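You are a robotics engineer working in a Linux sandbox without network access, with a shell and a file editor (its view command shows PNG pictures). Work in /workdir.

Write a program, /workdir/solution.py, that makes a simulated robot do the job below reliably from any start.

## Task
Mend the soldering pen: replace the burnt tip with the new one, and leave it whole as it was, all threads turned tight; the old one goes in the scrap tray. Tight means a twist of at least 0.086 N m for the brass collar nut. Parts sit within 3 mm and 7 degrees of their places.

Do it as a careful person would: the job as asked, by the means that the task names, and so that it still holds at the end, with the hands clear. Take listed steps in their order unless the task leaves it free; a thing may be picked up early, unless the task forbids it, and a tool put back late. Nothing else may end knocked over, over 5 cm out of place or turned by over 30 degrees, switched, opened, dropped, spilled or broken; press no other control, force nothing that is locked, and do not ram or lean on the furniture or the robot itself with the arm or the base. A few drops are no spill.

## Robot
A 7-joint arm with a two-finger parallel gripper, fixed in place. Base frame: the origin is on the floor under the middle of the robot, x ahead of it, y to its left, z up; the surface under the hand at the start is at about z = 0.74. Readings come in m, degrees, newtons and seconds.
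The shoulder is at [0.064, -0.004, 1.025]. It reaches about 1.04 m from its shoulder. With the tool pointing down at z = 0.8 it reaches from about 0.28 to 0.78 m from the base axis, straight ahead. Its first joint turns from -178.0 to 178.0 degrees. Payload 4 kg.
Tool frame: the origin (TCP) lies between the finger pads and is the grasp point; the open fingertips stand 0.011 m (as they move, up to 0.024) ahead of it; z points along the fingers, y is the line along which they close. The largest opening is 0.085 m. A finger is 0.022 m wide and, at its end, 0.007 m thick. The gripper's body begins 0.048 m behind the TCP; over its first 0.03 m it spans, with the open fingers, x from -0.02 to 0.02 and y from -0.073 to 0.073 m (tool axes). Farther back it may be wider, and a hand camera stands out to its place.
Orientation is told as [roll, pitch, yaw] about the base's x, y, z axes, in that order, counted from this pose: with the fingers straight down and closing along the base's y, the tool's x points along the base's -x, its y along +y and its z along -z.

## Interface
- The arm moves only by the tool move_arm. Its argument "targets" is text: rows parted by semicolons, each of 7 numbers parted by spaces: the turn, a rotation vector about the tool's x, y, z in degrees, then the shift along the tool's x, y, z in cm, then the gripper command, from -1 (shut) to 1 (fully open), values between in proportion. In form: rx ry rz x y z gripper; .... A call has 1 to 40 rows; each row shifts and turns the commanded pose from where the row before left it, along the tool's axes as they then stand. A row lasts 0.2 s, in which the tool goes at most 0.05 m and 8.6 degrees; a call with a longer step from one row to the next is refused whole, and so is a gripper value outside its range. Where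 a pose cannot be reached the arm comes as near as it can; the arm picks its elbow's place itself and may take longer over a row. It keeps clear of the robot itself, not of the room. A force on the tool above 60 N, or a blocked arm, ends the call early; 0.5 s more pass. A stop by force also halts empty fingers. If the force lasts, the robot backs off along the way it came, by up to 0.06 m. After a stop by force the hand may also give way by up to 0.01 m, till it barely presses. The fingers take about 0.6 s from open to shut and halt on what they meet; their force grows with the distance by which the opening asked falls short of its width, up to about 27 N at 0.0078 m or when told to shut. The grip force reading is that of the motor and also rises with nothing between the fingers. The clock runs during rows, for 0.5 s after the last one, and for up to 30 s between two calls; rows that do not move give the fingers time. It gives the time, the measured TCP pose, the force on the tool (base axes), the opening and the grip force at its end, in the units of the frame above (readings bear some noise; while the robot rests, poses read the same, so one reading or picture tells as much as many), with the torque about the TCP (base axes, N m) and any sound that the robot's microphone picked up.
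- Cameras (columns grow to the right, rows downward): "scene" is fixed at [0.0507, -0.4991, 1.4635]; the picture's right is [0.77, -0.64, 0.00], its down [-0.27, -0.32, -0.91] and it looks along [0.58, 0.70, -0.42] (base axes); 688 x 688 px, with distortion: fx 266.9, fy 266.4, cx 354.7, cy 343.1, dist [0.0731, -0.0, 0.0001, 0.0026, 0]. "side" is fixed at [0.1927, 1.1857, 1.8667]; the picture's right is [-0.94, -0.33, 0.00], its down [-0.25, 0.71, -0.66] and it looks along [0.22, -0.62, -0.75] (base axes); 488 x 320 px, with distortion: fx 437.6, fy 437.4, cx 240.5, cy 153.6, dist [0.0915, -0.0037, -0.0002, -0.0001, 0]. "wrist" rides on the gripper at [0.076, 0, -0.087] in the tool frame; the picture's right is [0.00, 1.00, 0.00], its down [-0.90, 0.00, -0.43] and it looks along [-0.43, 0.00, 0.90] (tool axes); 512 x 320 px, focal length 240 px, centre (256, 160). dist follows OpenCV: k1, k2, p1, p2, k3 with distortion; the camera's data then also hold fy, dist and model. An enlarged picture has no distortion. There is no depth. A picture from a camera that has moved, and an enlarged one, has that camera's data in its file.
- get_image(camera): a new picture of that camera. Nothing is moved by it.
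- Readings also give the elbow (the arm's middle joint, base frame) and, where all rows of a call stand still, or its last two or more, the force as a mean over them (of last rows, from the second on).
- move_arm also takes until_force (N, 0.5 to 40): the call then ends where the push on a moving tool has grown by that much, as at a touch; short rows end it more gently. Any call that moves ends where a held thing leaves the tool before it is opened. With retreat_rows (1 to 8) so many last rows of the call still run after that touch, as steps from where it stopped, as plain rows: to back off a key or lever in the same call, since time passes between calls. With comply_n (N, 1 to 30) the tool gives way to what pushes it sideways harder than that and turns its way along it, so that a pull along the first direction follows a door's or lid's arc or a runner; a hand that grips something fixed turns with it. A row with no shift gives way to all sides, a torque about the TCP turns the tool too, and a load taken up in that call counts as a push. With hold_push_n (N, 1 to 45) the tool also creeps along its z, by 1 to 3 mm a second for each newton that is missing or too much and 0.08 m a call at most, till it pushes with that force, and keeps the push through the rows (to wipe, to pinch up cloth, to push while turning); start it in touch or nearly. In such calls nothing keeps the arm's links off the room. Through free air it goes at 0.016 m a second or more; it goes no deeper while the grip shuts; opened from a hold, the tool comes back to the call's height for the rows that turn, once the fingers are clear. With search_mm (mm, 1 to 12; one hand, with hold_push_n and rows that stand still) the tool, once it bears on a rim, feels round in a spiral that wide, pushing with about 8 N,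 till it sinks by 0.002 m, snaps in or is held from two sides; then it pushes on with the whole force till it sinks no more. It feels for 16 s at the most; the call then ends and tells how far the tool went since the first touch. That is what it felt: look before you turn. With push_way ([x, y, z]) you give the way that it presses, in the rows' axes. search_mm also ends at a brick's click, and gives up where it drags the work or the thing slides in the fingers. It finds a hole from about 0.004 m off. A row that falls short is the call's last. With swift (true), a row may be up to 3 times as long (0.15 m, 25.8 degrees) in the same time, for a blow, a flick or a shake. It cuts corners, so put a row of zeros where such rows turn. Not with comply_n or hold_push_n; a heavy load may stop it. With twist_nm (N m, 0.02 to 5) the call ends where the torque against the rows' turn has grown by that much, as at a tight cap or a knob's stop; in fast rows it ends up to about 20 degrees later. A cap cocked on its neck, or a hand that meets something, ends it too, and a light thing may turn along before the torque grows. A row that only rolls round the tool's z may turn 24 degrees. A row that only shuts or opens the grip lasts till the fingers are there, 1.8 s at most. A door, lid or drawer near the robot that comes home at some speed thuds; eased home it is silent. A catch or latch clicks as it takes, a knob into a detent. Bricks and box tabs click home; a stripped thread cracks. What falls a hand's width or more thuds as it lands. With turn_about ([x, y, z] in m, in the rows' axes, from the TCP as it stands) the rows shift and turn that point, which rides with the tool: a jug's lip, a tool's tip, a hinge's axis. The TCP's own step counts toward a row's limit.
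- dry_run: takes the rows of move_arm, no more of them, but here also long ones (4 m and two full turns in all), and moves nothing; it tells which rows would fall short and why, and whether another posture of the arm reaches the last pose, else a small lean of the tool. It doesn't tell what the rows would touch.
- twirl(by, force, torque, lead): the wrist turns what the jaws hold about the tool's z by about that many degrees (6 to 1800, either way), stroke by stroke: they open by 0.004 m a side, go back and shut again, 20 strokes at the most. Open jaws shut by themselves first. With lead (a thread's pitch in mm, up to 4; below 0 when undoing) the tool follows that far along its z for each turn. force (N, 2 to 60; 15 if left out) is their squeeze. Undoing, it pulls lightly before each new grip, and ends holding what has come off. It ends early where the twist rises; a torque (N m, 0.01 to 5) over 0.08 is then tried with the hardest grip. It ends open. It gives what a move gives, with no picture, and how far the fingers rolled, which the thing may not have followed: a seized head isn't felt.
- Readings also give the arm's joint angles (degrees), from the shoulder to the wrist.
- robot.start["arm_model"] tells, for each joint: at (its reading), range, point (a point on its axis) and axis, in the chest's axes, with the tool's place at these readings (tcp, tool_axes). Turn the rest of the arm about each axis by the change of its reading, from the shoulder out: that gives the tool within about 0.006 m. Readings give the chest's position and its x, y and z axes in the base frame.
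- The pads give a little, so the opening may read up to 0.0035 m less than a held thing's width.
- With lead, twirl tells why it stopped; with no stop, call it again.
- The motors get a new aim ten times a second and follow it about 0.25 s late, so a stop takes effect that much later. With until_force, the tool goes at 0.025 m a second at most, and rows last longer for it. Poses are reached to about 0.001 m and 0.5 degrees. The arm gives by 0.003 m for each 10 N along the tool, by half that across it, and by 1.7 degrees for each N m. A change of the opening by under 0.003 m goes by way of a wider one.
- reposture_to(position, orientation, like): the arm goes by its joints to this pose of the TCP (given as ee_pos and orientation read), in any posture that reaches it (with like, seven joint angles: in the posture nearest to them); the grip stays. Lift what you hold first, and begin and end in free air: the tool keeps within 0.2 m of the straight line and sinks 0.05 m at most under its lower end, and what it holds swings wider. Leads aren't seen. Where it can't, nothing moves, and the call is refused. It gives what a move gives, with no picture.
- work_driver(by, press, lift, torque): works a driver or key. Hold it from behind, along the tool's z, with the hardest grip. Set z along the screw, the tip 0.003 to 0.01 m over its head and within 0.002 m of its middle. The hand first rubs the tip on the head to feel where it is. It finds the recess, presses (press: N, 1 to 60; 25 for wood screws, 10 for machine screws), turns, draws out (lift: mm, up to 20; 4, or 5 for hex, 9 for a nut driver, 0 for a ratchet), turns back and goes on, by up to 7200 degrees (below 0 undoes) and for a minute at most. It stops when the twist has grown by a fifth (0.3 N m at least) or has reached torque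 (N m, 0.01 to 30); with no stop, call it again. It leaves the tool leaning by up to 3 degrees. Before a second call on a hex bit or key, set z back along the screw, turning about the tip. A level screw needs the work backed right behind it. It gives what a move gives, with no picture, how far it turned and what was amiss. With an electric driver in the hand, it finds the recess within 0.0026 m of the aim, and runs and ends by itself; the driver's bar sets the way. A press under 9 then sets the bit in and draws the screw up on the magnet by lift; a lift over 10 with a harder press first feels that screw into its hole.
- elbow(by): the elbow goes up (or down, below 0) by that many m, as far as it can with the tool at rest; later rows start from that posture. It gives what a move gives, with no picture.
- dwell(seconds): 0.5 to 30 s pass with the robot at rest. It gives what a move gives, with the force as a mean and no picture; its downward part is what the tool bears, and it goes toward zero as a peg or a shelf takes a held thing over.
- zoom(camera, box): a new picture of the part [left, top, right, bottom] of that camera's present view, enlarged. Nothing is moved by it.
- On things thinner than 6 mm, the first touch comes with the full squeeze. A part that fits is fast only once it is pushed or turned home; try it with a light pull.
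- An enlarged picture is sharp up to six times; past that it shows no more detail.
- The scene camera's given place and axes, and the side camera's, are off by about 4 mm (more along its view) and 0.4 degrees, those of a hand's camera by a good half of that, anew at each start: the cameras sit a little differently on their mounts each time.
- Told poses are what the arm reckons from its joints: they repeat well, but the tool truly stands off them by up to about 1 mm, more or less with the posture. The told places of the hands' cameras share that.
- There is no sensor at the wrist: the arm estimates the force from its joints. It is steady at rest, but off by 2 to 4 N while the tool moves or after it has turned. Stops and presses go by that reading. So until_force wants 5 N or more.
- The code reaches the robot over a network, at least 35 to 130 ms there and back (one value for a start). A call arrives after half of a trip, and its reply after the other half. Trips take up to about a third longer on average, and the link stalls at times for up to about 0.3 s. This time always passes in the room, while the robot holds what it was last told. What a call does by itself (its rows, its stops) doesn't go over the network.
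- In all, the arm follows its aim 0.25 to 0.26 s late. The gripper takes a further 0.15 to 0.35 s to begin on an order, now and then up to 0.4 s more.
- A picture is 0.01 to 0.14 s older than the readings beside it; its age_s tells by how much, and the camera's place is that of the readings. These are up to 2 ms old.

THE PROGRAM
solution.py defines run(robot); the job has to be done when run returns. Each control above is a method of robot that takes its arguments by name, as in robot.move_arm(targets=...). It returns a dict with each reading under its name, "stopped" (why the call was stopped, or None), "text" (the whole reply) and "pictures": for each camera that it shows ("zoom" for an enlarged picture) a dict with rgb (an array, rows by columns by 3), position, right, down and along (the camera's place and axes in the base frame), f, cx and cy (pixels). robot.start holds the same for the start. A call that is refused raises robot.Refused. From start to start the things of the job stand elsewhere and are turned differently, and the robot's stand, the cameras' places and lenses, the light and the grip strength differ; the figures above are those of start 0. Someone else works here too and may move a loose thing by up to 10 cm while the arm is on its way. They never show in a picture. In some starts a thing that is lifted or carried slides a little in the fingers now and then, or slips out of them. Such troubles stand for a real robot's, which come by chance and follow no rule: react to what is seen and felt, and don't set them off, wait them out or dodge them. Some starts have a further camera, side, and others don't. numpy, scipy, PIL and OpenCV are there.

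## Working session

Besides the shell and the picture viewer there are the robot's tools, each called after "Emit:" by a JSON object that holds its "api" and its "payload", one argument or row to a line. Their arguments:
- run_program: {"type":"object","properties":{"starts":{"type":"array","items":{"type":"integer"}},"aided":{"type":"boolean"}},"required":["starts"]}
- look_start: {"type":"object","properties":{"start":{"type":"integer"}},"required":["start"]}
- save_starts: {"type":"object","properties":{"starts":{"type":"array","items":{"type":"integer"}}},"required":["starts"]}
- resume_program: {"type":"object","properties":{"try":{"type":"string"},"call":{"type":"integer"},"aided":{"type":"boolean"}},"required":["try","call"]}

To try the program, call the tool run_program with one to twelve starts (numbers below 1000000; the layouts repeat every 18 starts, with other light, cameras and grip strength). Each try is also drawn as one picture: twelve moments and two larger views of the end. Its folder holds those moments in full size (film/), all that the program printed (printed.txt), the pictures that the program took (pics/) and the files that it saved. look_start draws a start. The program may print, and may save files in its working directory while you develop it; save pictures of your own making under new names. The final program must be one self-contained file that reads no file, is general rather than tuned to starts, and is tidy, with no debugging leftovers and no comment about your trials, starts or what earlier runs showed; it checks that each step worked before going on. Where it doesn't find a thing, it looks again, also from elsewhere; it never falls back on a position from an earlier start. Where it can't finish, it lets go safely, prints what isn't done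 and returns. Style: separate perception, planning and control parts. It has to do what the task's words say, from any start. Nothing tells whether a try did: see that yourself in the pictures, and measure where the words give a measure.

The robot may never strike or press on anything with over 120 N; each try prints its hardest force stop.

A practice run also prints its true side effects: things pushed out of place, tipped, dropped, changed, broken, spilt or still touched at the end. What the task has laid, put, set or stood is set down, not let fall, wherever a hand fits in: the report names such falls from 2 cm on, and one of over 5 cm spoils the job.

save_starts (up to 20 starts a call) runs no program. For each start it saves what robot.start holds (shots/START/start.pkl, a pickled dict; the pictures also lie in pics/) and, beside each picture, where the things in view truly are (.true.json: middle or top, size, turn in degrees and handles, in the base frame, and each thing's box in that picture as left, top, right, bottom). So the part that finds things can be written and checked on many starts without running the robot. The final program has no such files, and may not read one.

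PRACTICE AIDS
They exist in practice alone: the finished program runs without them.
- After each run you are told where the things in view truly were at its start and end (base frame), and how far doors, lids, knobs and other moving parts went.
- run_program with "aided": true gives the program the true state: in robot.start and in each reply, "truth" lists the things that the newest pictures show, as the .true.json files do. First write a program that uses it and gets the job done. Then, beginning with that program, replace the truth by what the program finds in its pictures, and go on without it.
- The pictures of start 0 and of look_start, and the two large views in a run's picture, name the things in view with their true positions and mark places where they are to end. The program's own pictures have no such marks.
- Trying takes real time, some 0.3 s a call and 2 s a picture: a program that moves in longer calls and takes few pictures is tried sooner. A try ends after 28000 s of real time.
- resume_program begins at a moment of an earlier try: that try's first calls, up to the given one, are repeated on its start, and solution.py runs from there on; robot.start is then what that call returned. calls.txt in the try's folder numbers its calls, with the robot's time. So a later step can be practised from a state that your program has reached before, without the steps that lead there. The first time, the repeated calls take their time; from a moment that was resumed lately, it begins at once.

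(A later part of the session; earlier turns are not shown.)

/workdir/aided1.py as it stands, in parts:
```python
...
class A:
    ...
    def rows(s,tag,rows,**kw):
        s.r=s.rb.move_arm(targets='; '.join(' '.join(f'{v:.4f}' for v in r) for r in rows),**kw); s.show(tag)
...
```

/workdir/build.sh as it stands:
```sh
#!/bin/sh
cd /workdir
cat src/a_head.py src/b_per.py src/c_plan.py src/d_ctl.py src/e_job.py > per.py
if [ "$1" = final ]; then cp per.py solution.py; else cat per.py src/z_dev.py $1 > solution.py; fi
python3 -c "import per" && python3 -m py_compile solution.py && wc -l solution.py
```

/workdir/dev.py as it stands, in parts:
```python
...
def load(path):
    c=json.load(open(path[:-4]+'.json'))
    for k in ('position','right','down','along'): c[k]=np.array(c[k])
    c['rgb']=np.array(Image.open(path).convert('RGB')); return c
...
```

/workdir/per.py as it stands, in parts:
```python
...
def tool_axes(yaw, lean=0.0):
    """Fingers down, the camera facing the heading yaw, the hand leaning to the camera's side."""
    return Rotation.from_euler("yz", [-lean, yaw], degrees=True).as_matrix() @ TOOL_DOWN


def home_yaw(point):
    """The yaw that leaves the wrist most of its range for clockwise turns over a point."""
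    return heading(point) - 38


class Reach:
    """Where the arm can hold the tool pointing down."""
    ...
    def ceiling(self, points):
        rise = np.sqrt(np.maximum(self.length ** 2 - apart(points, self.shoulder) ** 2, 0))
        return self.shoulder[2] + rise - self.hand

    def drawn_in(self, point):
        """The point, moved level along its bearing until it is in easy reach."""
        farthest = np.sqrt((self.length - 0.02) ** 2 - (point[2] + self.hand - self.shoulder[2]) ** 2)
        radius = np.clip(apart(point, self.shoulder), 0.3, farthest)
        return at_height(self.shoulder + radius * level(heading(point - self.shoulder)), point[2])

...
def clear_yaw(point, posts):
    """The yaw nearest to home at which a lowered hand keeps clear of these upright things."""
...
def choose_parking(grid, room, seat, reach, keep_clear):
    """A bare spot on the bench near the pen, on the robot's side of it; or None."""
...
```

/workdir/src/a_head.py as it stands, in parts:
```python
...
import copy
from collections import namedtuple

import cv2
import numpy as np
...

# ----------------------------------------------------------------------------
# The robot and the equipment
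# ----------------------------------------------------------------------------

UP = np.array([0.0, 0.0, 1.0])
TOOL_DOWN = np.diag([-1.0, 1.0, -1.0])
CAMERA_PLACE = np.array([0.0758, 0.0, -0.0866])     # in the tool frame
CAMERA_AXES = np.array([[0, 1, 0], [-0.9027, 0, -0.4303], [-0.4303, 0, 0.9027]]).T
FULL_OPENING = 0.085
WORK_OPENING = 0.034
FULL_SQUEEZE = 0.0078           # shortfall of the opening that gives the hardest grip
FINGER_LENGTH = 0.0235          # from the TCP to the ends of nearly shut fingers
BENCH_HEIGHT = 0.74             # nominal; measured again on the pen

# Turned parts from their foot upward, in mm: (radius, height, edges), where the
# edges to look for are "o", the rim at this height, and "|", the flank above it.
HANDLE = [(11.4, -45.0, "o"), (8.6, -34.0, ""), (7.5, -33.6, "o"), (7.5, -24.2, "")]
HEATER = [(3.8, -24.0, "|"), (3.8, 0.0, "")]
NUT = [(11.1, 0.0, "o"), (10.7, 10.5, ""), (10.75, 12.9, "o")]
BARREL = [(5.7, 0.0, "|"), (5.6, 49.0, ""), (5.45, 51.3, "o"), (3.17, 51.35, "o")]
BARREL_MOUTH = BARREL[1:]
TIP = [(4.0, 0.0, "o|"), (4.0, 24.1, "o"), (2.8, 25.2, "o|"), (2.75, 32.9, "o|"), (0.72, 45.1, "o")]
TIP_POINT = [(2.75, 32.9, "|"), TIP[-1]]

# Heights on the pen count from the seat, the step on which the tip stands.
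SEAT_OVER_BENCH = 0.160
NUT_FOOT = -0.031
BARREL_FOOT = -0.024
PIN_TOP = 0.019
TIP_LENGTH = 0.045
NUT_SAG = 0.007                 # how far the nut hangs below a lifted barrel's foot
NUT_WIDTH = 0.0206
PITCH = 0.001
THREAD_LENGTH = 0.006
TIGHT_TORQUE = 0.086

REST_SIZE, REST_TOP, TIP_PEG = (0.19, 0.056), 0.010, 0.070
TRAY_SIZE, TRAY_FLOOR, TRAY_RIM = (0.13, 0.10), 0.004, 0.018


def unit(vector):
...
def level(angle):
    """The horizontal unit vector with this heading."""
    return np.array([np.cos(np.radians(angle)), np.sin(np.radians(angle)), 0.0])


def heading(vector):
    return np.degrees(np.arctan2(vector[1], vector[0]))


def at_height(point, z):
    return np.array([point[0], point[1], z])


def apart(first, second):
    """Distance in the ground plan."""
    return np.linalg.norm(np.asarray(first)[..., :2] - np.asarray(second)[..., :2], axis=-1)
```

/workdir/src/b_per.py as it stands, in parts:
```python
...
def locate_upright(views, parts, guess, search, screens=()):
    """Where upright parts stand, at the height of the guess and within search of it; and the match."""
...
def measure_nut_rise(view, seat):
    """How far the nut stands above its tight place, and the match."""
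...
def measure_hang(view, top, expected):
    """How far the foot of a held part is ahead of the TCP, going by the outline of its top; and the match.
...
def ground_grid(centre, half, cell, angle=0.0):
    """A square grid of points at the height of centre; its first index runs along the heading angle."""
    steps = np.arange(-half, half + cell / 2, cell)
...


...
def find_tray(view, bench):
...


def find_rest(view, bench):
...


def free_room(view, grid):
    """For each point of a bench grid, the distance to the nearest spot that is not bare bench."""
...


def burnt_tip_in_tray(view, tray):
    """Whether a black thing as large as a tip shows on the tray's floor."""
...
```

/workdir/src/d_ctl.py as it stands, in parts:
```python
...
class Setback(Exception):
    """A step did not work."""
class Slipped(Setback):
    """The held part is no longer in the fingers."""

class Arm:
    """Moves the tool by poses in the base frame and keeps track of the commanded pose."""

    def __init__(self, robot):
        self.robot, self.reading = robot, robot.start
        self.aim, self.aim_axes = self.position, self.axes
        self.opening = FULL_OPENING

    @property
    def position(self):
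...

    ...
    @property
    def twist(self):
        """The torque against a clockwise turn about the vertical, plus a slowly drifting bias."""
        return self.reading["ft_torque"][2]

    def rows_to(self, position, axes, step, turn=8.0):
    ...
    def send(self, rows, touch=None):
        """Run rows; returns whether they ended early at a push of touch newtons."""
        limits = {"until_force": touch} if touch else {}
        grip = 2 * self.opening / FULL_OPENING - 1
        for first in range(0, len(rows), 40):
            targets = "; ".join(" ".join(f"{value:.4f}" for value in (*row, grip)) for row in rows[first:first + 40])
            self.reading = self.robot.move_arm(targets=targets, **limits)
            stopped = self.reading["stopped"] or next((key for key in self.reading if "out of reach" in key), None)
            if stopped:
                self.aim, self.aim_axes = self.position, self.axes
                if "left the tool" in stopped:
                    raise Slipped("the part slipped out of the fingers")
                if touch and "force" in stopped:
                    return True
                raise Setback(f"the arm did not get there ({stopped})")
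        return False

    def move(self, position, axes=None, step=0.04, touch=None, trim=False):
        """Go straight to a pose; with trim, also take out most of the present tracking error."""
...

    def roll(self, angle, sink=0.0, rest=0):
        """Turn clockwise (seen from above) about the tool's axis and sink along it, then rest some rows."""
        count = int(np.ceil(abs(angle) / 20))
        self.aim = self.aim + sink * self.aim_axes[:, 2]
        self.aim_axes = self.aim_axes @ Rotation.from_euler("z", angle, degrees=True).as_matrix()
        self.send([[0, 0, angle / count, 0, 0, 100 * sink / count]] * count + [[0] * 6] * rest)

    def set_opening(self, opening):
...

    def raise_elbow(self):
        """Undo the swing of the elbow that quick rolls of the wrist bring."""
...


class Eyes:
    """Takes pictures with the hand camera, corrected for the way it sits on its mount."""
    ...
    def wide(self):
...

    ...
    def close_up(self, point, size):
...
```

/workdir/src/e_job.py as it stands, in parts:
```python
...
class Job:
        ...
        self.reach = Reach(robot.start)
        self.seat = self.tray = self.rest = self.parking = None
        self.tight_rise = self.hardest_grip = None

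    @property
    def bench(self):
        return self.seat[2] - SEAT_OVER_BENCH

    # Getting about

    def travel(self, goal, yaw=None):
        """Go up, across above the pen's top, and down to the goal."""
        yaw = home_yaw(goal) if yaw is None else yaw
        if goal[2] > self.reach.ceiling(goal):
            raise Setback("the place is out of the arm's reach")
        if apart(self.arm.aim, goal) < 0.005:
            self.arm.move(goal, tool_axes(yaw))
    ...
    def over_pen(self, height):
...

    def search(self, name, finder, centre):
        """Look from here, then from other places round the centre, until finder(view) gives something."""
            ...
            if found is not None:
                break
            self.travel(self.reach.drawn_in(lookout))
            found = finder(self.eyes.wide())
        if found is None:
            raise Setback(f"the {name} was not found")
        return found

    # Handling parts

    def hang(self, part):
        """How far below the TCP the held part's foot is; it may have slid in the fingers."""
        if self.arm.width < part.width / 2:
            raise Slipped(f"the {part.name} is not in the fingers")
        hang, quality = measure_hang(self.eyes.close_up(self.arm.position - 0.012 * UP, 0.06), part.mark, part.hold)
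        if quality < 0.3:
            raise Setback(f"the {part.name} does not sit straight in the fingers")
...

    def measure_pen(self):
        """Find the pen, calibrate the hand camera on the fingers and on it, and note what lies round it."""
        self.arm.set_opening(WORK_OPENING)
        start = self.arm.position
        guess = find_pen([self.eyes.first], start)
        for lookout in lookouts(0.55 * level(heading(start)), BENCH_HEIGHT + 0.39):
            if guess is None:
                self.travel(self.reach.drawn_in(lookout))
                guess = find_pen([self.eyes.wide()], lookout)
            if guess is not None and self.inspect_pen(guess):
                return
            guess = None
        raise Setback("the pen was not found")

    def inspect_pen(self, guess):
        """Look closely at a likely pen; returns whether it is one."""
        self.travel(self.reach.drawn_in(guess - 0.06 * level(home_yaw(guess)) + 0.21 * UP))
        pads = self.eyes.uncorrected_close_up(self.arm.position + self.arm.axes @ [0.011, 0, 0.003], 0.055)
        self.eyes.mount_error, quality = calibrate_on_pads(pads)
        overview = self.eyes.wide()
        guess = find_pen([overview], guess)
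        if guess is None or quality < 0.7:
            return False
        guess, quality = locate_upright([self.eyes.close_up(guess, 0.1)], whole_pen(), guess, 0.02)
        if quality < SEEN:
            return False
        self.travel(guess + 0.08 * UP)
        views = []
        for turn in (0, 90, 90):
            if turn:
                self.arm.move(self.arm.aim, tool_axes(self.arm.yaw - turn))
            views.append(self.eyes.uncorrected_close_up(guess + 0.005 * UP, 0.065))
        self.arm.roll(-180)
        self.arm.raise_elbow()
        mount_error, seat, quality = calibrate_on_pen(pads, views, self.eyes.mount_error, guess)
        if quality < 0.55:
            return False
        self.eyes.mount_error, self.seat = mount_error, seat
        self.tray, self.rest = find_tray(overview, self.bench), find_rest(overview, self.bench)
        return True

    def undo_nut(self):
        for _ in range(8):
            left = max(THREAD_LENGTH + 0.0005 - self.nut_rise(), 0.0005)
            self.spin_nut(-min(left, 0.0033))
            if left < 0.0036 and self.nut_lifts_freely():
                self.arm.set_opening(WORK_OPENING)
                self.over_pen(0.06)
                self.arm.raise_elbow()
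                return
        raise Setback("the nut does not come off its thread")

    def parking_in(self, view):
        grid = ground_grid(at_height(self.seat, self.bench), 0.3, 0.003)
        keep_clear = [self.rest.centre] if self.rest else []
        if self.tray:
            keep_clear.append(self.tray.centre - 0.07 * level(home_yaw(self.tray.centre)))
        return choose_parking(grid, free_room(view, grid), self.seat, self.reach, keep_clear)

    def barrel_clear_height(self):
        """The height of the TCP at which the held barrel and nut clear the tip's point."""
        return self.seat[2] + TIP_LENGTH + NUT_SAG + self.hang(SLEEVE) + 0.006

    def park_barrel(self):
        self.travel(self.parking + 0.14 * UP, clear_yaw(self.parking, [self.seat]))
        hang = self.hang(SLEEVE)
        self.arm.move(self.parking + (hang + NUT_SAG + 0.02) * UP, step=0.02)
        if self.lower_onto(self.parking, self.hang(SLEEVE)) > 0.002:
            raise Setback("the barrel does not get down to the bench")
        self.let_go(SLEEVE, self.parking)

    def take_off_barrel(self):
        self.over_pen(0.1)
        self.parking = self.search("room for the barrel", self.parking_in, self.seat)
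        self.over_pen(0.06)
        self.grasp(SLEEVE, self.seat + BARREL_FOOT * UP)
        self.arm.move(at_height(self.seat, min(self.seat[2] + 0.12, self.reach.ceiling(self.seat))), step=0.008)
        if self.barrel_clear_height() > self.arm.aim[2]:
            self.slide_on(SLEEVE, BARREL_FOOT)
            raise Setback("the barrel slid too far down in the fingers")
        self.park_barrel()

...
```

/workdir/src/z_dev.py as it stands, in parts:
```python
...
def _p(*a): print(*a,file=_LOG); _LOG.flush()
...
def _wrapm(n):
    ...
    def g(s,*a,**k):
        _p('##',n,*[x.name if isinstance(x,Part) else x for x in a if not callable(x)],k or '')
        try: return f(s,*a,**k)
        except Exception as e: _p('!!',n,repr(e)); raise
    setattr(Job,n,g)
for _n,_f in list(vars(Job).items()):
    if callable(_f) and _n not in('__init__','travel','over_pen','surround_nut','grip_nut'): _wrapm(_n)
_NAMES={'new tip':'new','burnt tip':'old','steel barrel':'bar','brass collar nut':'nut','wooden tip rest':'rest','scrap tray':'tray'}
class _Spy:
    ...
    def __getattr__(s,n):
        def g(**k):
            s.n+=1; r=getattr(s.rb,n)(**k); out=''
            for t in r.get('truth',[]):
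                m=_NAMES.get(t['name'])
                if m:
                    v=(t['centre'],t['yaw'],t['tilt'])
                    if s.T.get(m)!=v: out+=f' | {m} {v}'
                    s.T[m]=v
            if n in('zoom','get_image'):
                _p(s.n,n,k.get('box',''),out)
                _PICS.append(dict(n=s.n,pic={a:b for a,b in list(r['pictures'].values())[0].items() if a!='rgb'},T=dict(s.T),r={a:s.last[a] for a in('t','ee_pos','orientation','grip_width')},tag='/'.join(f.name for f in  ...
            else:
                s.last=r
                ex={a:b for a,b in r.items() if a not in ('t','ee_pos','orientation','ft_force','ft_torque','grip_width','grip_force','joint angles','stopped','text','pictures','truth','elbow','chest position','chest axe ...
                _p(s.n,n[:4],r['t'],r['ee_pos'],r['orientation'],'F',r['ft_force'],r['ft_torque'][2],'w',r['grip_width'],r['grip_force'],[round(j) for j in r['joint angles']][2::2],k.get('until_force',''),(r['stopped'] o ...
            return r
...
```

```bash
cd /workdir && cp -r src src_v1 && python3 - <<'EOF'
p='src/e_job.py'; s=open(p).read()
measure=s[s.index('    def measure_pen(self):'):s.index('    def undo_nut(self):')]
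measure=measure.replace('(0, 90, 90)','(0, STROKE / 2, STROKE / 2)').replace('self.arm.roll(-180)','self.arm.roll(-STROKE)')
getting=s[s.index('    # Getting about'):s.index('    # Handling parts')]
new='''# ----------------------------------------------------------------------------
# The job
# ----------------------------------------------------------------------------

# top is the outline that shows between the fingers, hold the TCP's height over the foot, and
# grip the opening asked for: on the barrel it is too wide to catch the tip's neck by mistake.
Part = namedtuple("Part", "name profile top screens width length hold grip")
SLEEVE = Part("barrel", BARREL, BARREL_MOUTH, [(NUT, 0.0)], 0.0111, 0.051, 0.0385, 0.0062)
OLD_TIP = Part("burnt tip", TIP, TIP_POINT, [], 0.008, TIP_LENGTH, 0.0265, 0.0)
NEW_TIP = OLD_TIP._replace(name="new tip")

# Where a part stands, how far it must rise to be free, and the hand's yaw there.
Place = namedtuple("Place", "foot depth yaw")
Load = namedtuple("Load", "part origin")

SEEN = 0.4                      # least match of an outline that counts as found
TOUCH = 6                       # N
STROKE = 170                    # turn of the wrist per grip on the nut
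SPIN_FORCE, CINCH_FORCE = 15, 25
NUDGES = [(0, 0), (0, 0), (0.0012, 0), (-0.0012, 0), (0, 0.0012), (0, -0.0012), (0.0024, 0), (-0.0024, 0)]
ATTEMPTS = 5


class Job:
    def __init__(self, robot):
        self.arm = Arm(robot)
        self.eyes = Eyes(robot, self.arm)
        self.reach = Reach(robot.start)
        self.seat = self.tray = self.rest = self.parking = None
        self.load = self.tight_rise = self.hardest_grip = None

    @property
    def bench(self):
        return self.seat[2] - SEAT_OVER_BENCH

    @property
    def tip_seat(self):
        return Place(self.seat, PIN_TOP, home_yaw(self.seat))

    @property
    def barrel_seat(self):
        return Place(self.seat + BARREL_FOOT * UP, TIP_LENGTH - BARREL_FOOT + NUT_SAG, home_yaw(self.seat))

'''+getting+'''    # Looking at parts

    def sight(self, part, foot, search, earlier=()):
        """Where an upright part stands, within search of foot, or None; and the view taken."""
        view = self.eyes.close_up(foot + part.length / 2 * UP, 0.05 + search)
        foot, quality = locate_upright([view, *earlier], [(part.profile, 0.0)], foot, search, part.screens)
        return foot if quality > SEEN else None, view

    def pinpoint(self, part, guess, depth):
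        """Go over an upright part and return its place, as seen from two sides."""
        yaw = clear_yaw(guess, [self.seat])
        above = (part.length + 0.035) * UP
        inward = min(level(yaw + 90), level(yaw - 90), key=lambda side: side @ guess)
        self.travel(guess + above + 0.02 * (inward + UP), yaw)
        foot, first = self.sight(part, guess, 0.012)
        if foot is not None:
            self.arm.move(foot + above)
            foot, _ = self.sight(part, foot, 0.001, [first])
        if foot is None:
            raise Setback(f"the {part.name} no longer stands where it was seen")
        return Place(foot, depth, yaw)

    def hang(self):
        """How far below the TCP the held part's foot is; it may have slid in the fingers."""
        part = self.load.part
        if self.arm.width < part.grip + 0.001:
            raise Slipped(f"the {part.name} is not in the fingers")
        hang, quality = measure_hang(self.eyes.close_up(self.arm.position - 0.012 * UP, 0.06), part.top, part.hold)
        if quality < SEEN:
            raise Setback(f"the {part.name} does not sit straight in the fingers")
        return hang

    def bare_spot_in(self, view):
        grid = ground_grid(at_height(self.seat, self.bench), 0.3, 0.003)
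        keep_clear = [self.rest.centre] if self.rest else []
        if self.tray:
            keep_clear.append(self.tray.centre - 0.07 * level(home_yaw(self.tray.centre)))
        return choose_parking(grid, free_room(view, grid), self.seat, self.reach, keep_clear)

    def bare_spot(self):
        foot = self.search("bare spot on the bench", self.bare_spot_in, self.seat)
        return Place(foot, NUT_SAG, clear_yaw(foot, [self.seat]))

    def new_tip_in(self, view):
        """The foot of the new tip on one of the rest's end pegs, or None."""
        rest = find_rest(view, self.bench)
        if rest is None:
            return None
        self.rest = rest
        pegs = [rest.centre + end * TIP_PEG * level(rest.angle) for end in (-1, 1)]
        sightings = (self.sight(NEW_TIP, peg, 0.012)[0] for peg in sorted(pegs, key=np.linalg.norm))
        return next((foot for foot in sightings if foot is not None), None)

    # Handling parts

    def hover(self, place):
        """The point over a place at which the held part is well clear of it."""
        height = place.foot[2] + place.depth + self.load.part.hold + 0.035
        return at_height(place.foot, min(height, self.reach.ceiling(place.foot)))

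    def take(self, part, place):
        """Grip an upright part and draw it up out of its place."""
        self.arm.set_opening(WORK_OPENING)
        self.travel(place.foot + (part.length + 0.035) * UP, place.yaw)
        self.arm.move(place.foot + (part.hold + 0.02) * UP, step=0.02, trim=True)
        self.arm.move(place.foot + part.hold * UP, step=0.005, touch=2 * TOUCH, trim=True)
        if abs(self.arm.position[2] - place.foot[2] - part.hold) > 0.004:
            raise Setback(f"something is in the way beside the {part.name}")
        self.arm.set_opening(part.grip)
        if abs(self.arm.width - part.width) > 0.0015:
            raise Setback(f"the fingers missed the {part.name}")
        self.load = Load(part, place)
        if self.arm.move(self.hover(place), step=0.005, touch=2 * TOUCH):
            raise Stuck(f"the {part.name} does not come free")
        if self.hang() > part.hold + 0.006:
            raise Setback(f"the {part.name} slid down in the fingers")

    def bring(self, place):
        """Carry the held part to just above a place, unless it is there already."""
        if apart(self.arm.aim, place.foot) < 0.005:
            return
        hover = self.hover(place)
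        short = hover + 0.03 * level(heading(self.arm.aim - hover))
        self.travel(at_height(short, min(hover[2], self.reach.ceiling(short))), place.yaw)
        if place.foot[2] + place.depth + self.hang() + 0.003 > self.arm.aim[2]:
            raise Setback(f"the {self.load.part.name} slid down in the fingers")
        self.arm.move(hover, step=0.015)

    def lower(self, place):
        """Lower the held part until it stands in its place, trying a little to each side if it catches."""
        axes, hang = tool_axes(place.yaw), self.hang()
        entry = at_height(place.foot, min(self.arm.aim[2], place.foot[2] + place.depth + hang + 0.006))
        self.arm.move(entry, axes, step=0.005, touch=2 * TOUCH, trim=True)
        for nudge in NUDGES:
            foot = place.foot + axes[:, :2] @ nudge
            self.arm.move(at_height(foot, self.arm.aim[2] - 0.001), axes, trim=True)
            touched = self.arm.move(foot + (hang - 0.006) * UP, step=0.004, touch=TOUCH, trim=True)
            hang = self.hang()
            if touched and abs(self.arm.position[2] - hang - foot[2]) < 0.003:
                return
            self.arm.move(self.arm.aim + 0.004 * UP)
        raise Setback(f"the {self.load.part.name} does not go into its place")

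    def put(self, place):
        """Stand the held part in a place, and see that it stands there."""
        part = self.load.part
        self.bring(place)
        with suppress(Slipped):
            self.lower(place)
        self.release()
        self.arm.move(at_height(place.foot, max(self.arm.aim[2], place.foot[2] + part.length + 0.05)), step=0.015)
        if self.sight(part, place.foot, 0.003)[0] is None:
            raise Setback(f"the {part.name} is not seen standing in its place")

    def release(self, opening=WORK_OPENING):
        self.load = None
        self.arm.set_opening(opening)

    def free_hand(self):
        """After a setback, put a held part back, or else on the bench, and open the fingers."""
        for place in (lambda: self.load.origin, self.bare_spot):
            if self.load and self.arm.width > self.load.part.grip + 0.001:
                with suppress(Setback):
                    self.put(place())
        if self.load and self.arm.width > self.load.part.grip + 0.001:
            self.arm.move(at_height(self.arm.aim, self.bench + FINGER_LENGTH), step=0.005, touch=TOUCH)
        self.release()

    # Turning the nut

    def surround_nut(self, turned=0.0):
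        """Put the open fingers round the nut, with the wrist this far clockwise from home."""
        grip_point = self.seat + 0.0003 * UP
        self.arm.set_opening(WORK_OPENING)
        if np.linalg.norm(self.arm.aim - self.seat) > 0.005:
            self.over_pen(0.06)
            self.arm.move(self.seat + 0.02 * UP, step=0.02, trim=True)
            self.arm.move(grip_point, step=0.005, touch=2 * TOUCH, trim=True)
            if self.arm.position[2] > grip_point[2] + 0.003:
                raise Setback("the fingers do not get down to the nut")
        missing = turned - ((home_yaw(self.seat) - self.arm.yaw + 90) % 360 - 90)
        if abs(missing) > 5:
            self.arm.roll(missing)
        self.arm.move(grip_point, tool_axes(home_yaw(self.seat) - turned), trim=True)

    def grip_nut(self, force=None):
        """Squeeze the nut with about this force, or as hard as the fingers can."""
        hardest = force is None or force >= self.hardest_grip
        self.arm.set_opening(0 if hardest else NUT_WIDTH - FULL_SQUEEZE * force / self.hardest_grip)
        if abs(self.arm.width - NUT_WIDTH) > 0.0025:
            raise Setback("the fingers missed the nut")
        if hardest:
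            self.hardest_grip = self.arm.squeeze

    def spin_nut(self, travel, force=None):
        """Screw the nut down by this length (up, if negative); ends holding it."""
        angle = 360 * travel / PITCH
        strokes = int(np.ceil(abs(angle) / STROKE))
        for _ in range(strokes):
            self.surround_nut(max(-angle / strokes, 0))
            self.grip_nut(force)
            self.arm.roll(angle / strokes, travel / strokes)

    def nut_rise(self):
        """How far the nut stands above the place where it was first found tight."""
        for turned in (0, 40, 80):
            self.surround_nut(turned)
            rise, quality = measure_nut_rise(self.eyes.close_up(self.seat - 0.026 * UP, 0.045), self.seat)
            if quality > SEEN:
                self.tight_rise = rise if self.tight_rise is None else self.tight_rise
                return rise - self.tight_rise
        raise Setback("the nut is not seen on the pen")

    def nut_lifts_freely(self):
        held = self.arm.aim
        resisted = self.arm.move(held + 0.005 * UP, step=0.001, touch=TOUCH)
        self.arm.move(held, step=0.002)
        return not resisted

    def cinch_nut(self):
        """Turn on in small steps until the nut stands fast; returns the twist that it bore, or 0.

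        The arm's estimate of the torque is too coarse for this, so the grip serves as a slipping
        clutch: once the nut stops, its corners pry the fingers apart at a twist set by the squeeze.
        """
        for _ in range(3):
            self.surround_nut()
            self.grip_nut(CINCH_FORCE)
            narrowest, squeezes = self.arm.width, []
            for _ in range(STROKE // 7):
                self.arm.roll(7)
                if self.arm.width > narrowest + 0.0005:
                    squeezes.append(self.arm.squeeze)
                    narrowest = self.arm.width
                if len(squeezes) == 2:
                    return SLIP_LEVER * min(squeezes)
                narrowest = min(narrowest, self.arm.width)
        return 0.0

    def leave_nut(self):
        self.arm.set_opening(WORK_OPENING)
        self.over_pen(0.08)
        self.arm.raise_elbow()

    # The steps

'''+measure+'''    def undo_nut(self):
        for _ in range(6):
            left = max(THREAD_LENGTH + 0.0005 - self.nut_rise(), 0.0004)
            self.spin_nut(-min(left, 0.0033))
            if left < 0.0036 and self.nut_lifts_freely():
                self.leave_nut()
                return
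        raise Setback("the nut does not come off its thread")

    def take_off_barrel(self):
        self.over_pen(0.1)
        self.parking = self.bare_spot()
        try:
            self.take(SLEEVE, self.barrel_seat)
        except Stuck:
            self.free_hand()
            self.undo_nut()
            raise
        self.put(self.parking)

    def scrap_old_tip(self):
        self.take(OLD_TIP, self.tip_seat)
        if self.tray:
            self.travel(self.reach.drawn_in(at_height(self.tray.centre, self.seat[2] + 0.1)))
        self.tray = self.search("scrap tray", lambda view: find_tray(view, self.bench), self.seat)
        yaw = clear_yaw(self.tray.centre, [self.seat, self.parking.foot])
        foot = at_height(self.tray.centre + 0.015 * level(yaw), self.bench + TRAY_FLOOR)
        self.travel(foot + 0.13 * UP, yaw)
        axes = tool_axes(yaw, lean=20)
        touch_down = foot - self.hang() * axes[:, 2]
        self.arm.move(touch_down + 0.02 * UP, axes, step=0.025)
        self.arm.move(touch_down - 0.002 * UP, step=0.003, touch=TOUCH)
        self.release(0.02)
        self.arm.move(at_height(self.tray.centre, self.bench + 0.17), tool_axes(yaw), step=0.025)
        view = self.eyes.wide()
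        self.tray = find_tray(view, self.bench) or self.tray
        if not burnt_tip_in_tray(view, self.tray):
            raise Setback("the burnt tip is not seen in the tray")

    def fit_new_tip(self):
        self.arm.set_opening(WORK_OPENING)
        centre = self.rest.centre if self.rest else self.seat
        self.travel(self.reach.drawn_in(at_height(centre - 0.07 * level(home_yaw(centre)), self.seat[2] + 0.1)))
        self.take(NEW_TIP, self.pinpoint(NEW_TIP, self.search("new tip", self.new_tip_in, centre), PEG_HEIGHT))
        self.put(self.tip_seat)

    def put_on_barrel(self):
        self.parking = self.pinpoint(SLEEVE, self.parking.foot, NUT_SAG)
        self.take(SLEEVE, self.parking)
        self.put(self.barrel_seat)

    def tighten_nut(self):
        rise = self.nut_rise()
        for _ in range(6):
            if rise < 0.0005:
                break
            travel = min(rise, 0.0033)
            self.spin_nut(travel, SPIN_FORCE)
            before, rise = rise, self.nut_rise()
            if rise > 0.001 and before - rise < travel / 4:
                self.spin_nut(-0.4 * PITCH)
        else:
            raise Setback("the nut does not run down its thread")
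        if self.cinch_nut() < 1.5 * TIGHT_TORQUE:
            raise Setback("the nut was not felt to be tight")
        if self.nut_rise() > 0.001:
            raise Setback("the nut stands too high")
        self.leave_nut()

    def withdraw(self):
        self.travel(self.reach.drawn_in(at_height(0.8 * self.arm.aim, BENCH_HEIGHT + 0.36)))

    def attempt(self, name, step):
        """Do a step, beginning it anew after a setback; returns whether it got done."""
        for _ in range(ATTEMPTS):
            try:
                step()
                return True
            except Setback as setback:
                print(f"Setback while trying to {name}: {setback}.")
                with suppress(Setback):
                    self.free_hand()
        return False


def run(robot):
    job = Job(robot)
    steps = [("find the pen", job.measure_pen),
             ("undo the collar nut", job.undo_nut),
             ("take off the barrel", job.take_off_barrel),
             ("put the burnt tip in the scrap tray", job.scrap_old_tip),
             ("fit the new tip", job.fit_new_tip),
             ("put the barrel back", job.put_on_barrel),
             ("tighten the collar nut", job.tighten_nut)]
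    while steps and job.attempt(*steps[0]):
        steps.pop(0)
    if steps:
        print("Not done:", "; ".join(name for name, _ in steps))
    with suppress(Setback):
        job.withdraw()
'''
open(p,'w').write(new)

p='src/a_head.py'; s=open(p).read()
s=s.replace('from collections import namedtuple\n','from collections import namedtuple\nfrom contextlib import suppress\n')
s=s.replace('TIGHT_TORQUE = 0.086\n','TIGHT_TORQUE = 0.086            # N m\nSLIP_LEVER = 0.01               # twist at which the pads slip round the nut, per newton of squeeze\n')
s=s.replace('REST_SIZE, REST_TOP, TIP_PEG = (0.19, 0.056), 0.010, 0.070','REST_SIZE, REST_TOP, TIP_PEG, PEG_HEIGHT = (0.19, 0.056), 0.010, 0.070, 0.012')
open(p,'w').write(s)

p='src/d_ctl.py'; s=open(p).read()
s=s.replace('''class Arm:''','''class Stuck(Setback):
    """The held part resists being lifted."""


class Arm:''')
s=s.replace('''    def twist(self):
        """The torque against a clockwise turn about the vertical, plus a slowly drifting bias."""
        return self.reading["ft_torque"][2]
''','''    def squeeze(self):
        return self.reading["grip_force"]
''')
s=s.replace('''            self.reading = self.robot.move_arm(targets=targets, **limits)
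            stopped = self.reading["stopped"] or next((key for key in self.reading if "out of reach" in key), None)
''','''            try:
                self.reading = self.robot.move_arm(targets=targets, **limits)
                stopped = self.reading["stopped"] or next((key for key in self.reading if "out of reach" in key), None)
            except self.robot.Refused:
                stopped = "the call was refused"
''')
s=s.replace('''    def roll(self, angle, sink=0.0, rest=0):
        """Turn clockwise (seen from above) about the tool's axis and sink along it, then rest some rows."""''','''    def roll(self, angle, sink=0.0):
        """Turn clockwise (seen from above) about the tool's axis while sinking along it."""''')
s=s.replace(''' * count + [[0] * 6] * rest)''',''' * count)''')
open(p,'w').write(s)
p='src/z_dev.py'; s=open(p).read()
s=s.replace("'surround_nut','grip_nut')","'surround_nut','grip_nut','hover','attempt','release')")
s=s.replace("for x in a if not callable(x)]","for x in a if not callable(x) and not isinstance(x,(View,list))]")
s=s.replace("        try: return f(s,*a,**k)\n","        try:\n            r=f(s,*a,**k)\n            if n=='cinch_nut': _p('   = twist',r)\n            return r\n")
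s=s.replace("if f.name in vars(Job))","if f.name in vars(Job) and f.name!='attempt')")
open(p,'w').write(s)
EOF
./build.sh
```

```text
1078 solution.py
```

Emit:
{"api": "run_program", "payload": {
  "starts": [0,1,2,3,4,7,9,10,11,12,13,17],
  "aided": true
}}

```text
start 0: the program ran to its end; ended at 474 s after 322 calls; force stops 0; side effects: none; picture: runs/016_start0/film.png
truly, at the start (base frame, m): new tip middle [0.461, 0.588, 0.772], turned -84.0 degrees; steel barrel middle [0.5, 0.45, 0.902], turned -90.0 degrees; brass collar nut middle [0.5, 0.45, 0.875], turned -90.0 degrees; scrap top [0.395, 0.442, 0.744], turned -178.0 degrees; yellow patch plug middle [0.335, 0.124, 0.746], turned 0.0 degrees; blue patch plug middle [0.382, 0.134, 0.746], turned 0.0 degrees; red patch plug middle [0.476, 0.137, 0.746], turned 0.0 degrees; scrap tray middle [0.395, 0.442, 0.749], turned -178.0 degrees
truly, at the end (base frame, m): new tip middle [0.5, 0.45, 0.922], turned -99.0 degrees; steel barrel middle [0.501, 0.45, 0.902], turned -109.0 degrees; brass collar nut middle [0.5, 0.45, 0.875], turned 112.0 degrees; burnt tip middle [0.387, 0.442, 0.748], turned -67.0 degrees; scrap top [0.395, 0.444, 0.744], turned -178.0 degrees; scrap tray middle [0.395, 0.444, 0.749], turned -178.0 degrees; blue patch plug middle [0.382, 0.134, 0.746], turned 0.0 degrees; red patch plug middle [0.476, 0.137, 0.746], turned 0.0 degrees; yellow patch plug middle [0.335, 0.124, 0.746], turned 0.0 degrees; wooden tip rest middle [0.531, 0.595, 0.751], turned -84.0 degrees
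Setback while trying to take off the barrel: the part slipped out of the fingers.
Setback while trying to take off the barrel: the barrel does not come free.
end t 473.8 calls 322

start 1: the program ran to its end; ended at 632 s after 454 calls; force stops 0; side effects: none; picture: runs/016_start1/film.png
truly, at the start (base frame, m): new tip middle [0.308, 0.626, 0.772], turned -100.0 degrees; steel barrel middle [0.45, 0.45, 0.902], turned -90.0 degrees; brass collar nut middle [0.45, 0.45, 0.875], turned -90.0 degrees; scrap top [0.416, 0.284, 0.744], turned -115.0 degrees; yellow patch plug middle [0.285, 0.124, 0.746], turned 0.0 degrees; blue patch plug middle [0.332, 0.134, 0.746], turned 0.0 degrees; scrap tray middle [0.416, 0.284, 0.749], turned -115.0 degrees
truly, at the end (base frame, m): new tip middle [0.45, 0.45, 0.922], turned -117.0 degrees; steel barrel middle [0.45, 0.45, 0.902], turned -105.0 degrees; brass collar nut middle [0.45, 0.45, 0.875], turned 78.0 degrees; burnt tip middle [0.405, 0.284, 0.748], turned -92.0 degrees; scrap top [0.416, 0.285, 0.744], turned -115.0 degrees; scrap tray middle [0.416, 0.285, 0.749], turned -115.0 degrees; blue patch plug middle [0.332, 0.134, 0.746], turned 0.0 degrees; red patch plug middle [0.426, 0.137, 0.746], turned 0.0 degrees; yellow patch plug middle [0.285, 0.124, 0.746], turned 0.0 degrees; wooden tip rest middle [0.377, 0.614, 0.751], turned -100.0 degrees; tip leaflet middle [0.711, 0.438, 0.873], turned -93.0 degrees
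Setback while trying to take off the barrel: the barrel does not come free.
Setback while trying to take off the barrel: the barrel does not come free.
Setback while trying to take off the barrel: the barrel does not come free.
Setback while trying to take off the barrel: the barrel does not come free.
end t 632.2 calls 454

start 2: the program ran to its end; ended at 488 s after 362 calls; force stops 0; side effects: none; picture: runs/016_start2/film.png
truly, at the start (base frame, m): new tip middle [0.504, 0.52, 0.772], turned -109.0 degrees; steel barrel middle [0.55, 0.4, 0.902], turned -90.0 degrees; brass collar nut middle [0.55, 0.4, 0.875], turned -90.0 degrees; burnt tip middle [0.55, 0.4, 0.922], turned -90.0 degrees; scrap top [0.513, 0.235, 0.744], turned -126.0 degrees
truly, at the end (base frame, m): new tip middle [0.55, 0.4, 0.922], turned -109.0 degrees; steel barrel middle [0.55, 0.4, 0.902], turned -70.0 degrees; brass collar nut middle [0.55, 0.4, 0.875], turned 86.0 degrees; burnt tip middle [0.506, 0.234, 0.748], turned -104.0 degrees; scrap top [0.512, 0.234, 0.744], turned -126.0 degrees; scrap tray middle [0.512, 0.234, 0.749], turned -126.0 degrees; wooden tip rest middle [0.57, 0.497, 0.751], turned -109.0 degrees; blue patch plug middle [0.432, 0.084, 0.746], turned 0.0 degrees; red patch plug middle [0.526, 0.087, 0.746], turned 0.0 degrees; yellow patch plug middle [0.385, 0.074, 0.746], turned 0.0 degrees
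Setback while trying to take off the barrel: the barrel does not come free.
Setback while trying to take off the barrel: the barrel does not come free.
end t 487.7 calls 362

start 3: the program ran to its end; ended at 420 s after 279 calls; force stops 0; side effects: none; picture: runs/016_start3/film.png
truly, at the start (base frame, m): new tip middle [0.382, 0.323, 0.772], turned -67.0 degrees; steel barrel middle [0.5, 0.25, 0.902], turned -90.0 degrees; brass collar nut middle [0.5, 0.25, 0.875], turned -90.0 degrees; scrap top [0.476, 0.098, 0.744], turned -99.0 degrees
truly, at the end (base frame, m): new tip middle [0.5, 0.25, 0.922], turned -78.0 degrees; steel barrel middle [0.501, 0.25, 0.902], turned -80.0 degrees; brass collar nut middle [0.5, 0.25, 0.875], turned 63.0 degrees; burnt tip middle [0.47, 0.107, 0.748], turned -125.0 degrees; scrap top [0.476, 0.098, 0.744], turned -99.0 degrees; scrap tray middle [0.476, 0.098, 0.749], turned -99.0 degrees; wooden tip rest middle [0.446, 0.35, 0.751], turned -67.0 degrees; tip leaflet middle [0.74, 0.229, 0.873], turned -100.0 degrees; blue patch plug middle [0.382, -0.066, 0.746], turned 0.0 degrees; red patch plug middle [0.476, -0.063, 0.746], turned 0.0 degrees
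end t 419.8 calls 279

start 4: the program ran to its end; ended at 325 s after 250 calls; force stops 0; side effects: none; picture: runs/016_start4/film.png
truly, at the start (base frame, m): new tip middle [0.352, 0.4, 0.772], turned -80.0 degrees; steel barrel middle [0.45, 0.3, 0.902], turned -90.0 degrees; brass collar nut middle [0.45, 0.3, 0.875], turned -90.0 degrees; burnt tip middle [0.45, 0.3, 0.922], turned -90.0 degrees; scrap top [0.369, 0.194, 0.744], turned -107.0 degrees; wooden tip rest middle [0.421, 0.411, 0.751], turned -80.0 degrees; scrap tray middle [0.369, 0.194, 0.749], turned -107.0 degrees
truly, at the end (base frame, m): new tip middle [0.352, 0.4, 0.772], turned -80.0 degrees; steel barrel middle [0.449, 0.3, 0.902], turned -77.0 degrees; brass collar nut middle [0.45, 0.3, 0.881], turned -1.0 degrees; burnt tip middle [0.45, 0.3, 0.922], turned -87.0 degrees; scrap top [0.369, 0.194, 0.744], turned -107.0 degrees; scrap tray middle [0.369, 0.194, 0.749], turned -107.0 degrees; wooden tip rest middle [0.421, 0.411, 0.751], turned -80.0 degrees; blue patch plug middle [0.332, -0.016, 0.746], turned 0.0 degrees; red patch plug middle [0.426, -0.013, 0.746], turned 0.0 degrees
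Setback while trying to take off the barrel: the barrel does not come free.
Setback while trying to take off the barrel: the barrel does not come free.
Setback while trying to take off the barrel: the barrel does not come free.
Setback while trying to take off the barrel: the barrel does not come free.
Setback while trying to take off the barrel: the barrel does not come free.
Not done: take off the barrel; put the burnt tip in the scrap tray; fit the new tip; put the barrel back; tighten the collar nut
end t 324.5 calls 250

start 7: the program ran to its end; ended at 478 s after 332 calls; force stops 0; side effects: none; picture: runs/016_start7/film.png
truly, at the start (base frame, m): new tip middle [0.452, 0.327, 0.772], turned -87.0 degrees; steel barrel middle [0.55, 0.25, 0.902], turned -90.0 degrees; brass collar nut middle [0.55, 0.25, 0.875], turned -90.0 degrees; scrap top [0.535, 0.078, 0.744], turned -97.0 degrees
truly, at the end (base frame, m): new tip middle [0.55, 0.25, 0.922], turned -90.0 degrees; steel barrel middle [0.551, 0.249, 0.902], turned -81.0 degrees; brass collar nut middle [0.55, 0.25, 0.875], turned 77.0 degrees; burnt tip middle [0.531, 0.082, 0.748], turned -130.0 degrees; scrap top [0.535, 0.078, 0.744], turned -97.0 degrees; wooden tip rest middle [0.522, 0.331, 0.751], turned -87.0 degrees; scrap tray middle [0.535, 0.078, 0.749], turned -97.0 degrees; tip leaflet middle [0.766, 0.213, 0.873], turned -86.0 degrees; blue patch plug middle [0.432, -0.066, 0.746], turned 0.0 degrees
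Setback while trying to take off the barrel: the part slipped out of the fingers.
Setback while trying to take off the barrel: the barrel does not come free.
end t 477.9 calls 332

start 9: the program ran to its end; ended at 427 s after 308 calls; force stops 0; side effects: none; picture: runs/016_start9/film.png
truly, at the start (base frame, m): new tip middle [0.312, 0.514, 0.772], turned -77.0 degrees; steel barrel middle [0.4, 0.4, 0.902], turned -90.0 degrees; brass collar nut middle [0.4, 0.4, 0.875], turned -90.0 degrees; scrap top [0.287, 0.291, 0.744], turned -77.0 degrees; scrap tray middle [0.287, 0.291, 0.749], turned -77.0 degrees
truly, at the end (base frame, m): new tip middle [0.4, 0.399, 0.922], turned -90.0 degrees; steel barrel middle [0.4, 0.399, 0.902], turned -107.0 degrees; brass collar nut middle [0.4, 0.4, 0.875], turned 156.0 degrees; burnt tip middle [0.275, 0.287, 0.748], turned -80.0 degrees; scrap top [0.287, 0.291, 0.744], turned -77.0 degrees; scrap tray middle [0.287, 0.291, 0.749], turned -77.0 degrees; wooden tip rest middle [0.381, 0.53, 0.751], turned -77.0 degrees; blue patch plug middle [0.282, 0.084, 0.746], turned 0.0 degrees; red patch plug middle [0.376, 0.087, 0.746], turned 0.0 degrees; yellow patch plug middle [0.235, 0.074, 0.746], turned 0.0 degrees; tip leaflet middle [0.667, 0.38, 0.873], turned -83.0 degrees
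Setback while trying to take off the barrel: the barrel does not come free.
end t 426.7 calls 308

start 10: the program ran to its end; ended at 426 s after 301 calls; force stops 0; side effects: none; picture: runs/016_start10/film.png
truly, at the start (base frame, m): new tip middle [0.375, 0.536, 0.772], turned -79.0 degrees; steel barrel middle [0.45, 0.4, 0.902], turned -90.0 degrees; brass collar nut middle [0.45, 0.4, 0.875], turned -90.0 degrees; scrap top [0.348, 0.272, 0.744], turned -90.0 degrees; scrap tray middle [0.348, 0.272, 0.749], turned -90.0 degrees; blue patch plug middle [0.332, 0.084, 0.746], turned 0.0 degrees; yellow patch plug middle [0.285, 0.074, 0.746], turned 0.0 degrees
truly, at the end (base frame, m): new tip middle [0.451, 0.4, 0.922], turned -93.0 degrees; steel barrel middle [0.45, 0.4, 0.902], turned -93.0 degrees; brass collar nut middle [0.45, 0.4, 0.875], turned 21.0 degrees; burnt tip middle [0.339, 0.267, 0.748], turned -88.0 degrees; scrap top [0.348, 0.271, 0.744], turned -90.0 degrees; scrap tray middle [0.348, 0.271, 0.749], turned -90.0 degrees; blue patch plug middle [0.332, 0.084, 0.746], turned 0.0 degrees; tip leaflet middle [0.693, 0.359, 0.873], turned -92.0 degrees; wooden tip rest middle [0.443, 0.55, 0.751], turned -79.0 degrees; red patch plug middle [0.426, 0.087, 0.746], turned 0.0 degrees; yellow patch plug middle [0.285, 0.074, 0.746], turned 0.0 degrees
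Setback while trying to take off the barrel: the barrel does not come free.
end t 425.8 calls 301

start 11: the program ran to its end; ended at 438 s after 292 calls; force stops 0; side effects: none; picture: runs/016_start11/film.png
truly, at the start (base frame, m): new tip middle [0.441, 0.479, 0.772], turned -100.0 degrees; steel barrel middle [0.6, 0.35, 0.902], turned -90.0 degrees; brass collar nut middle [0.6, 0.35, 0.875], turned -90.0 degrees; scrap top [0.584, 0.224, 0.744], turned -127.0 degrees
truly, at the end (base frame, m): new tip middle [0.6, 0.35, 0.922], turned -118.0 degrees; steel barrel middle [0.6, 0.35, 0.902], turned -76.0 degrees; brass collar nut middle [0.6, 0.35, 0.875], turned 57.0 degrees; burnt tip middle [0.575, 0.233, 0.748], turned -112.0 degrees; scrap top [0.584, 0.225, 0.744], turned -127.0 degrees; scrap tray middle [0.584, 0.225, 0.749], turned -127.0 degrees; wooden tip rest middle [0.51, 0.467, 0.751], turned -101.0 degrees; blue patch plug middle [0.482, 0.034, 0.746], turned 0.0 degrees; yellow patch plug middle [0.435, 0.024, 0.746], turned 0.0 degrees; tip leaflet middle [0.825, 0.348, 0.873], turned -89.0 degrees; red patch plug middle [0.576, 0.037, 0.746], turned 0.0 degrees
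end t 437.6 calls 292

start 12: the program ran to its end; ended at 411 s after 276 calls; force stops 0; side effects: none; picture: runs/016_start12/film.png
truly, at the start (base frame, m): new tip middle [0.396, 0.461, 0.772], turned -87.0 degrees; steel barrel middle [0.45, 0.3, 0.902], turned -90.0 degrees; brass collar nut middle [0.45, 0.3, 0.875], turned -90.0 degrees; burnt tip middle [0.45, 0.3, 0.922], turned -90.0 degrees; scrap top [0.439, 0.167, 0.744], turned -68.0 degrees
truly, at the end (base frame, m): new tip middle [0.45, 0.3, 0.922], turned -100.0 degrees; steel barrel middle [0.45, 0.299, 0.902], turned -91.0 degrees; brass collar nut middle [0.45, 0.3, 0.875], turned 50.0 degrees; burnt tip middle [0.43, 0.173, 0.748], turned -114.0 degrees; scrap top [0.439, 0.166, 0.744], turned -68.0 degrees; scrap tray middle [0.439, 0.166, 0.749], turned -68.0 degrees; wooden tip rest middle [0.466, 0.465, 0.751], turned -87.0 degrees; blue patch plug middle [0.332, -0.016, 0.746], turned 0.0 degrees; tip leaflet middle [0.709, 0.261, 0.873], turned -97.0 degrees; red patch plug middle [0.426, -0.013, 0.746], turned 0.0 degrees
end t 411.2 calls 276

start 13: the program ran to its end; ended at 427 s after 289 calls; force stops 0; side effects: none; picture: runs/016_start13/film.png
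truly, at the start (base frame, m): new tip middle [0.326, 0.449, 0.772], turned -97.0 degrees; steel barrel middle [0.45, 0.3, 0.902], turned -90.0 degrees; brass collar nut middle [0.45, 0.3, 0.875], turned -90.0 degrees; burnt tip middle [0.45, 0.3, 0.922], turned -90.0 degrees; scrap top [0.352, 0.212, 0.744], turned -78.0 degrees; blue patch plug middle [0.332, -0.016, 0.746], turned 0.0 degrees; red patch plug middle [0.426, -0.013, 0.746], turned 0.0 degrees
truly, at the end (base frame, m): new tip middle [0.45, 0.3, 0.922], turned -115.0 degrees; steel barrel middle [0.451, 0.3, 0.902], turned -94.0 degrees; brass collar nut middle [0.45, 0.3, 0.875], turned 65.0 degrees; burnt tip middle [0.343, 0.212, 0.748], turned -98.0 degrees; scrap top [0.352, 0.212, 0.744], turned -78.0 degrees; scrap tray middle [0.352, 0.212, 0.749], turned -78.0 degrees; wooden tip rest middle [0.395, 0.44, 0.751], turned -97.0 degrees; blue patch plug middle [0.332, -0.016, 0.746], turned 0.0 degrees; red patch plug middle [0.426, -0.013, 0.746], turned 0.0 degrees
Setback while trying to fit the new tip: the new tip no longer stands where it was seen.
Setback while trying to fit the new tip: the new tip no longer stands where it was seen.
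end t 426.6 calls 289

start 17: the program ran to its end; ended at 416 s after 280 calls; force stops 0; side effects: none; picture: runs/016_start17/film.png
truly, at the start (base frame, m): new tip middle [0.456, 0.42, 0.772], turned -109.0 degrees; steel barrel middle [0.45, 0.3, 0.902], turned -90.0 degrees; brass collar nut middle [0.45, 0.3, 0.875], turned -90.0 degrees; scrap top [0.452, 0.139, 0.744], turned -100.0 degrees
truly, at the end (base frame, m): new tip middle [0.45, 0.3, 0.922], turned -115.0 degrees; steel barrel middle [0.45, 0.3, 0.902], turned -93.0 degrees; brass collar nut middle [0.45, 0.3, 0.875], turned 116.0 degrees; burnt tip middle [0.44, 0.145, 0.748], turned -113.0 degrees; scrap top [0.451, 0.139, 0.744], turned -100.0 degrees; scrap tray middle [0.451, 0.139, 0.749], turned -100.0 degrees; wooden tip rest middle [0.522, 0.397, 0.751], turned -109.0 degrees; blue patch plug middle [0.332, -0.016, 0.746], turned 0.0 degrees; red patch plug middle [0.426, -0.013, 0.746], turned 0.0 degrees
Setback while trying to take off the barrel: the part slipped out of the fingers.
end t 416.4 calls 280
```

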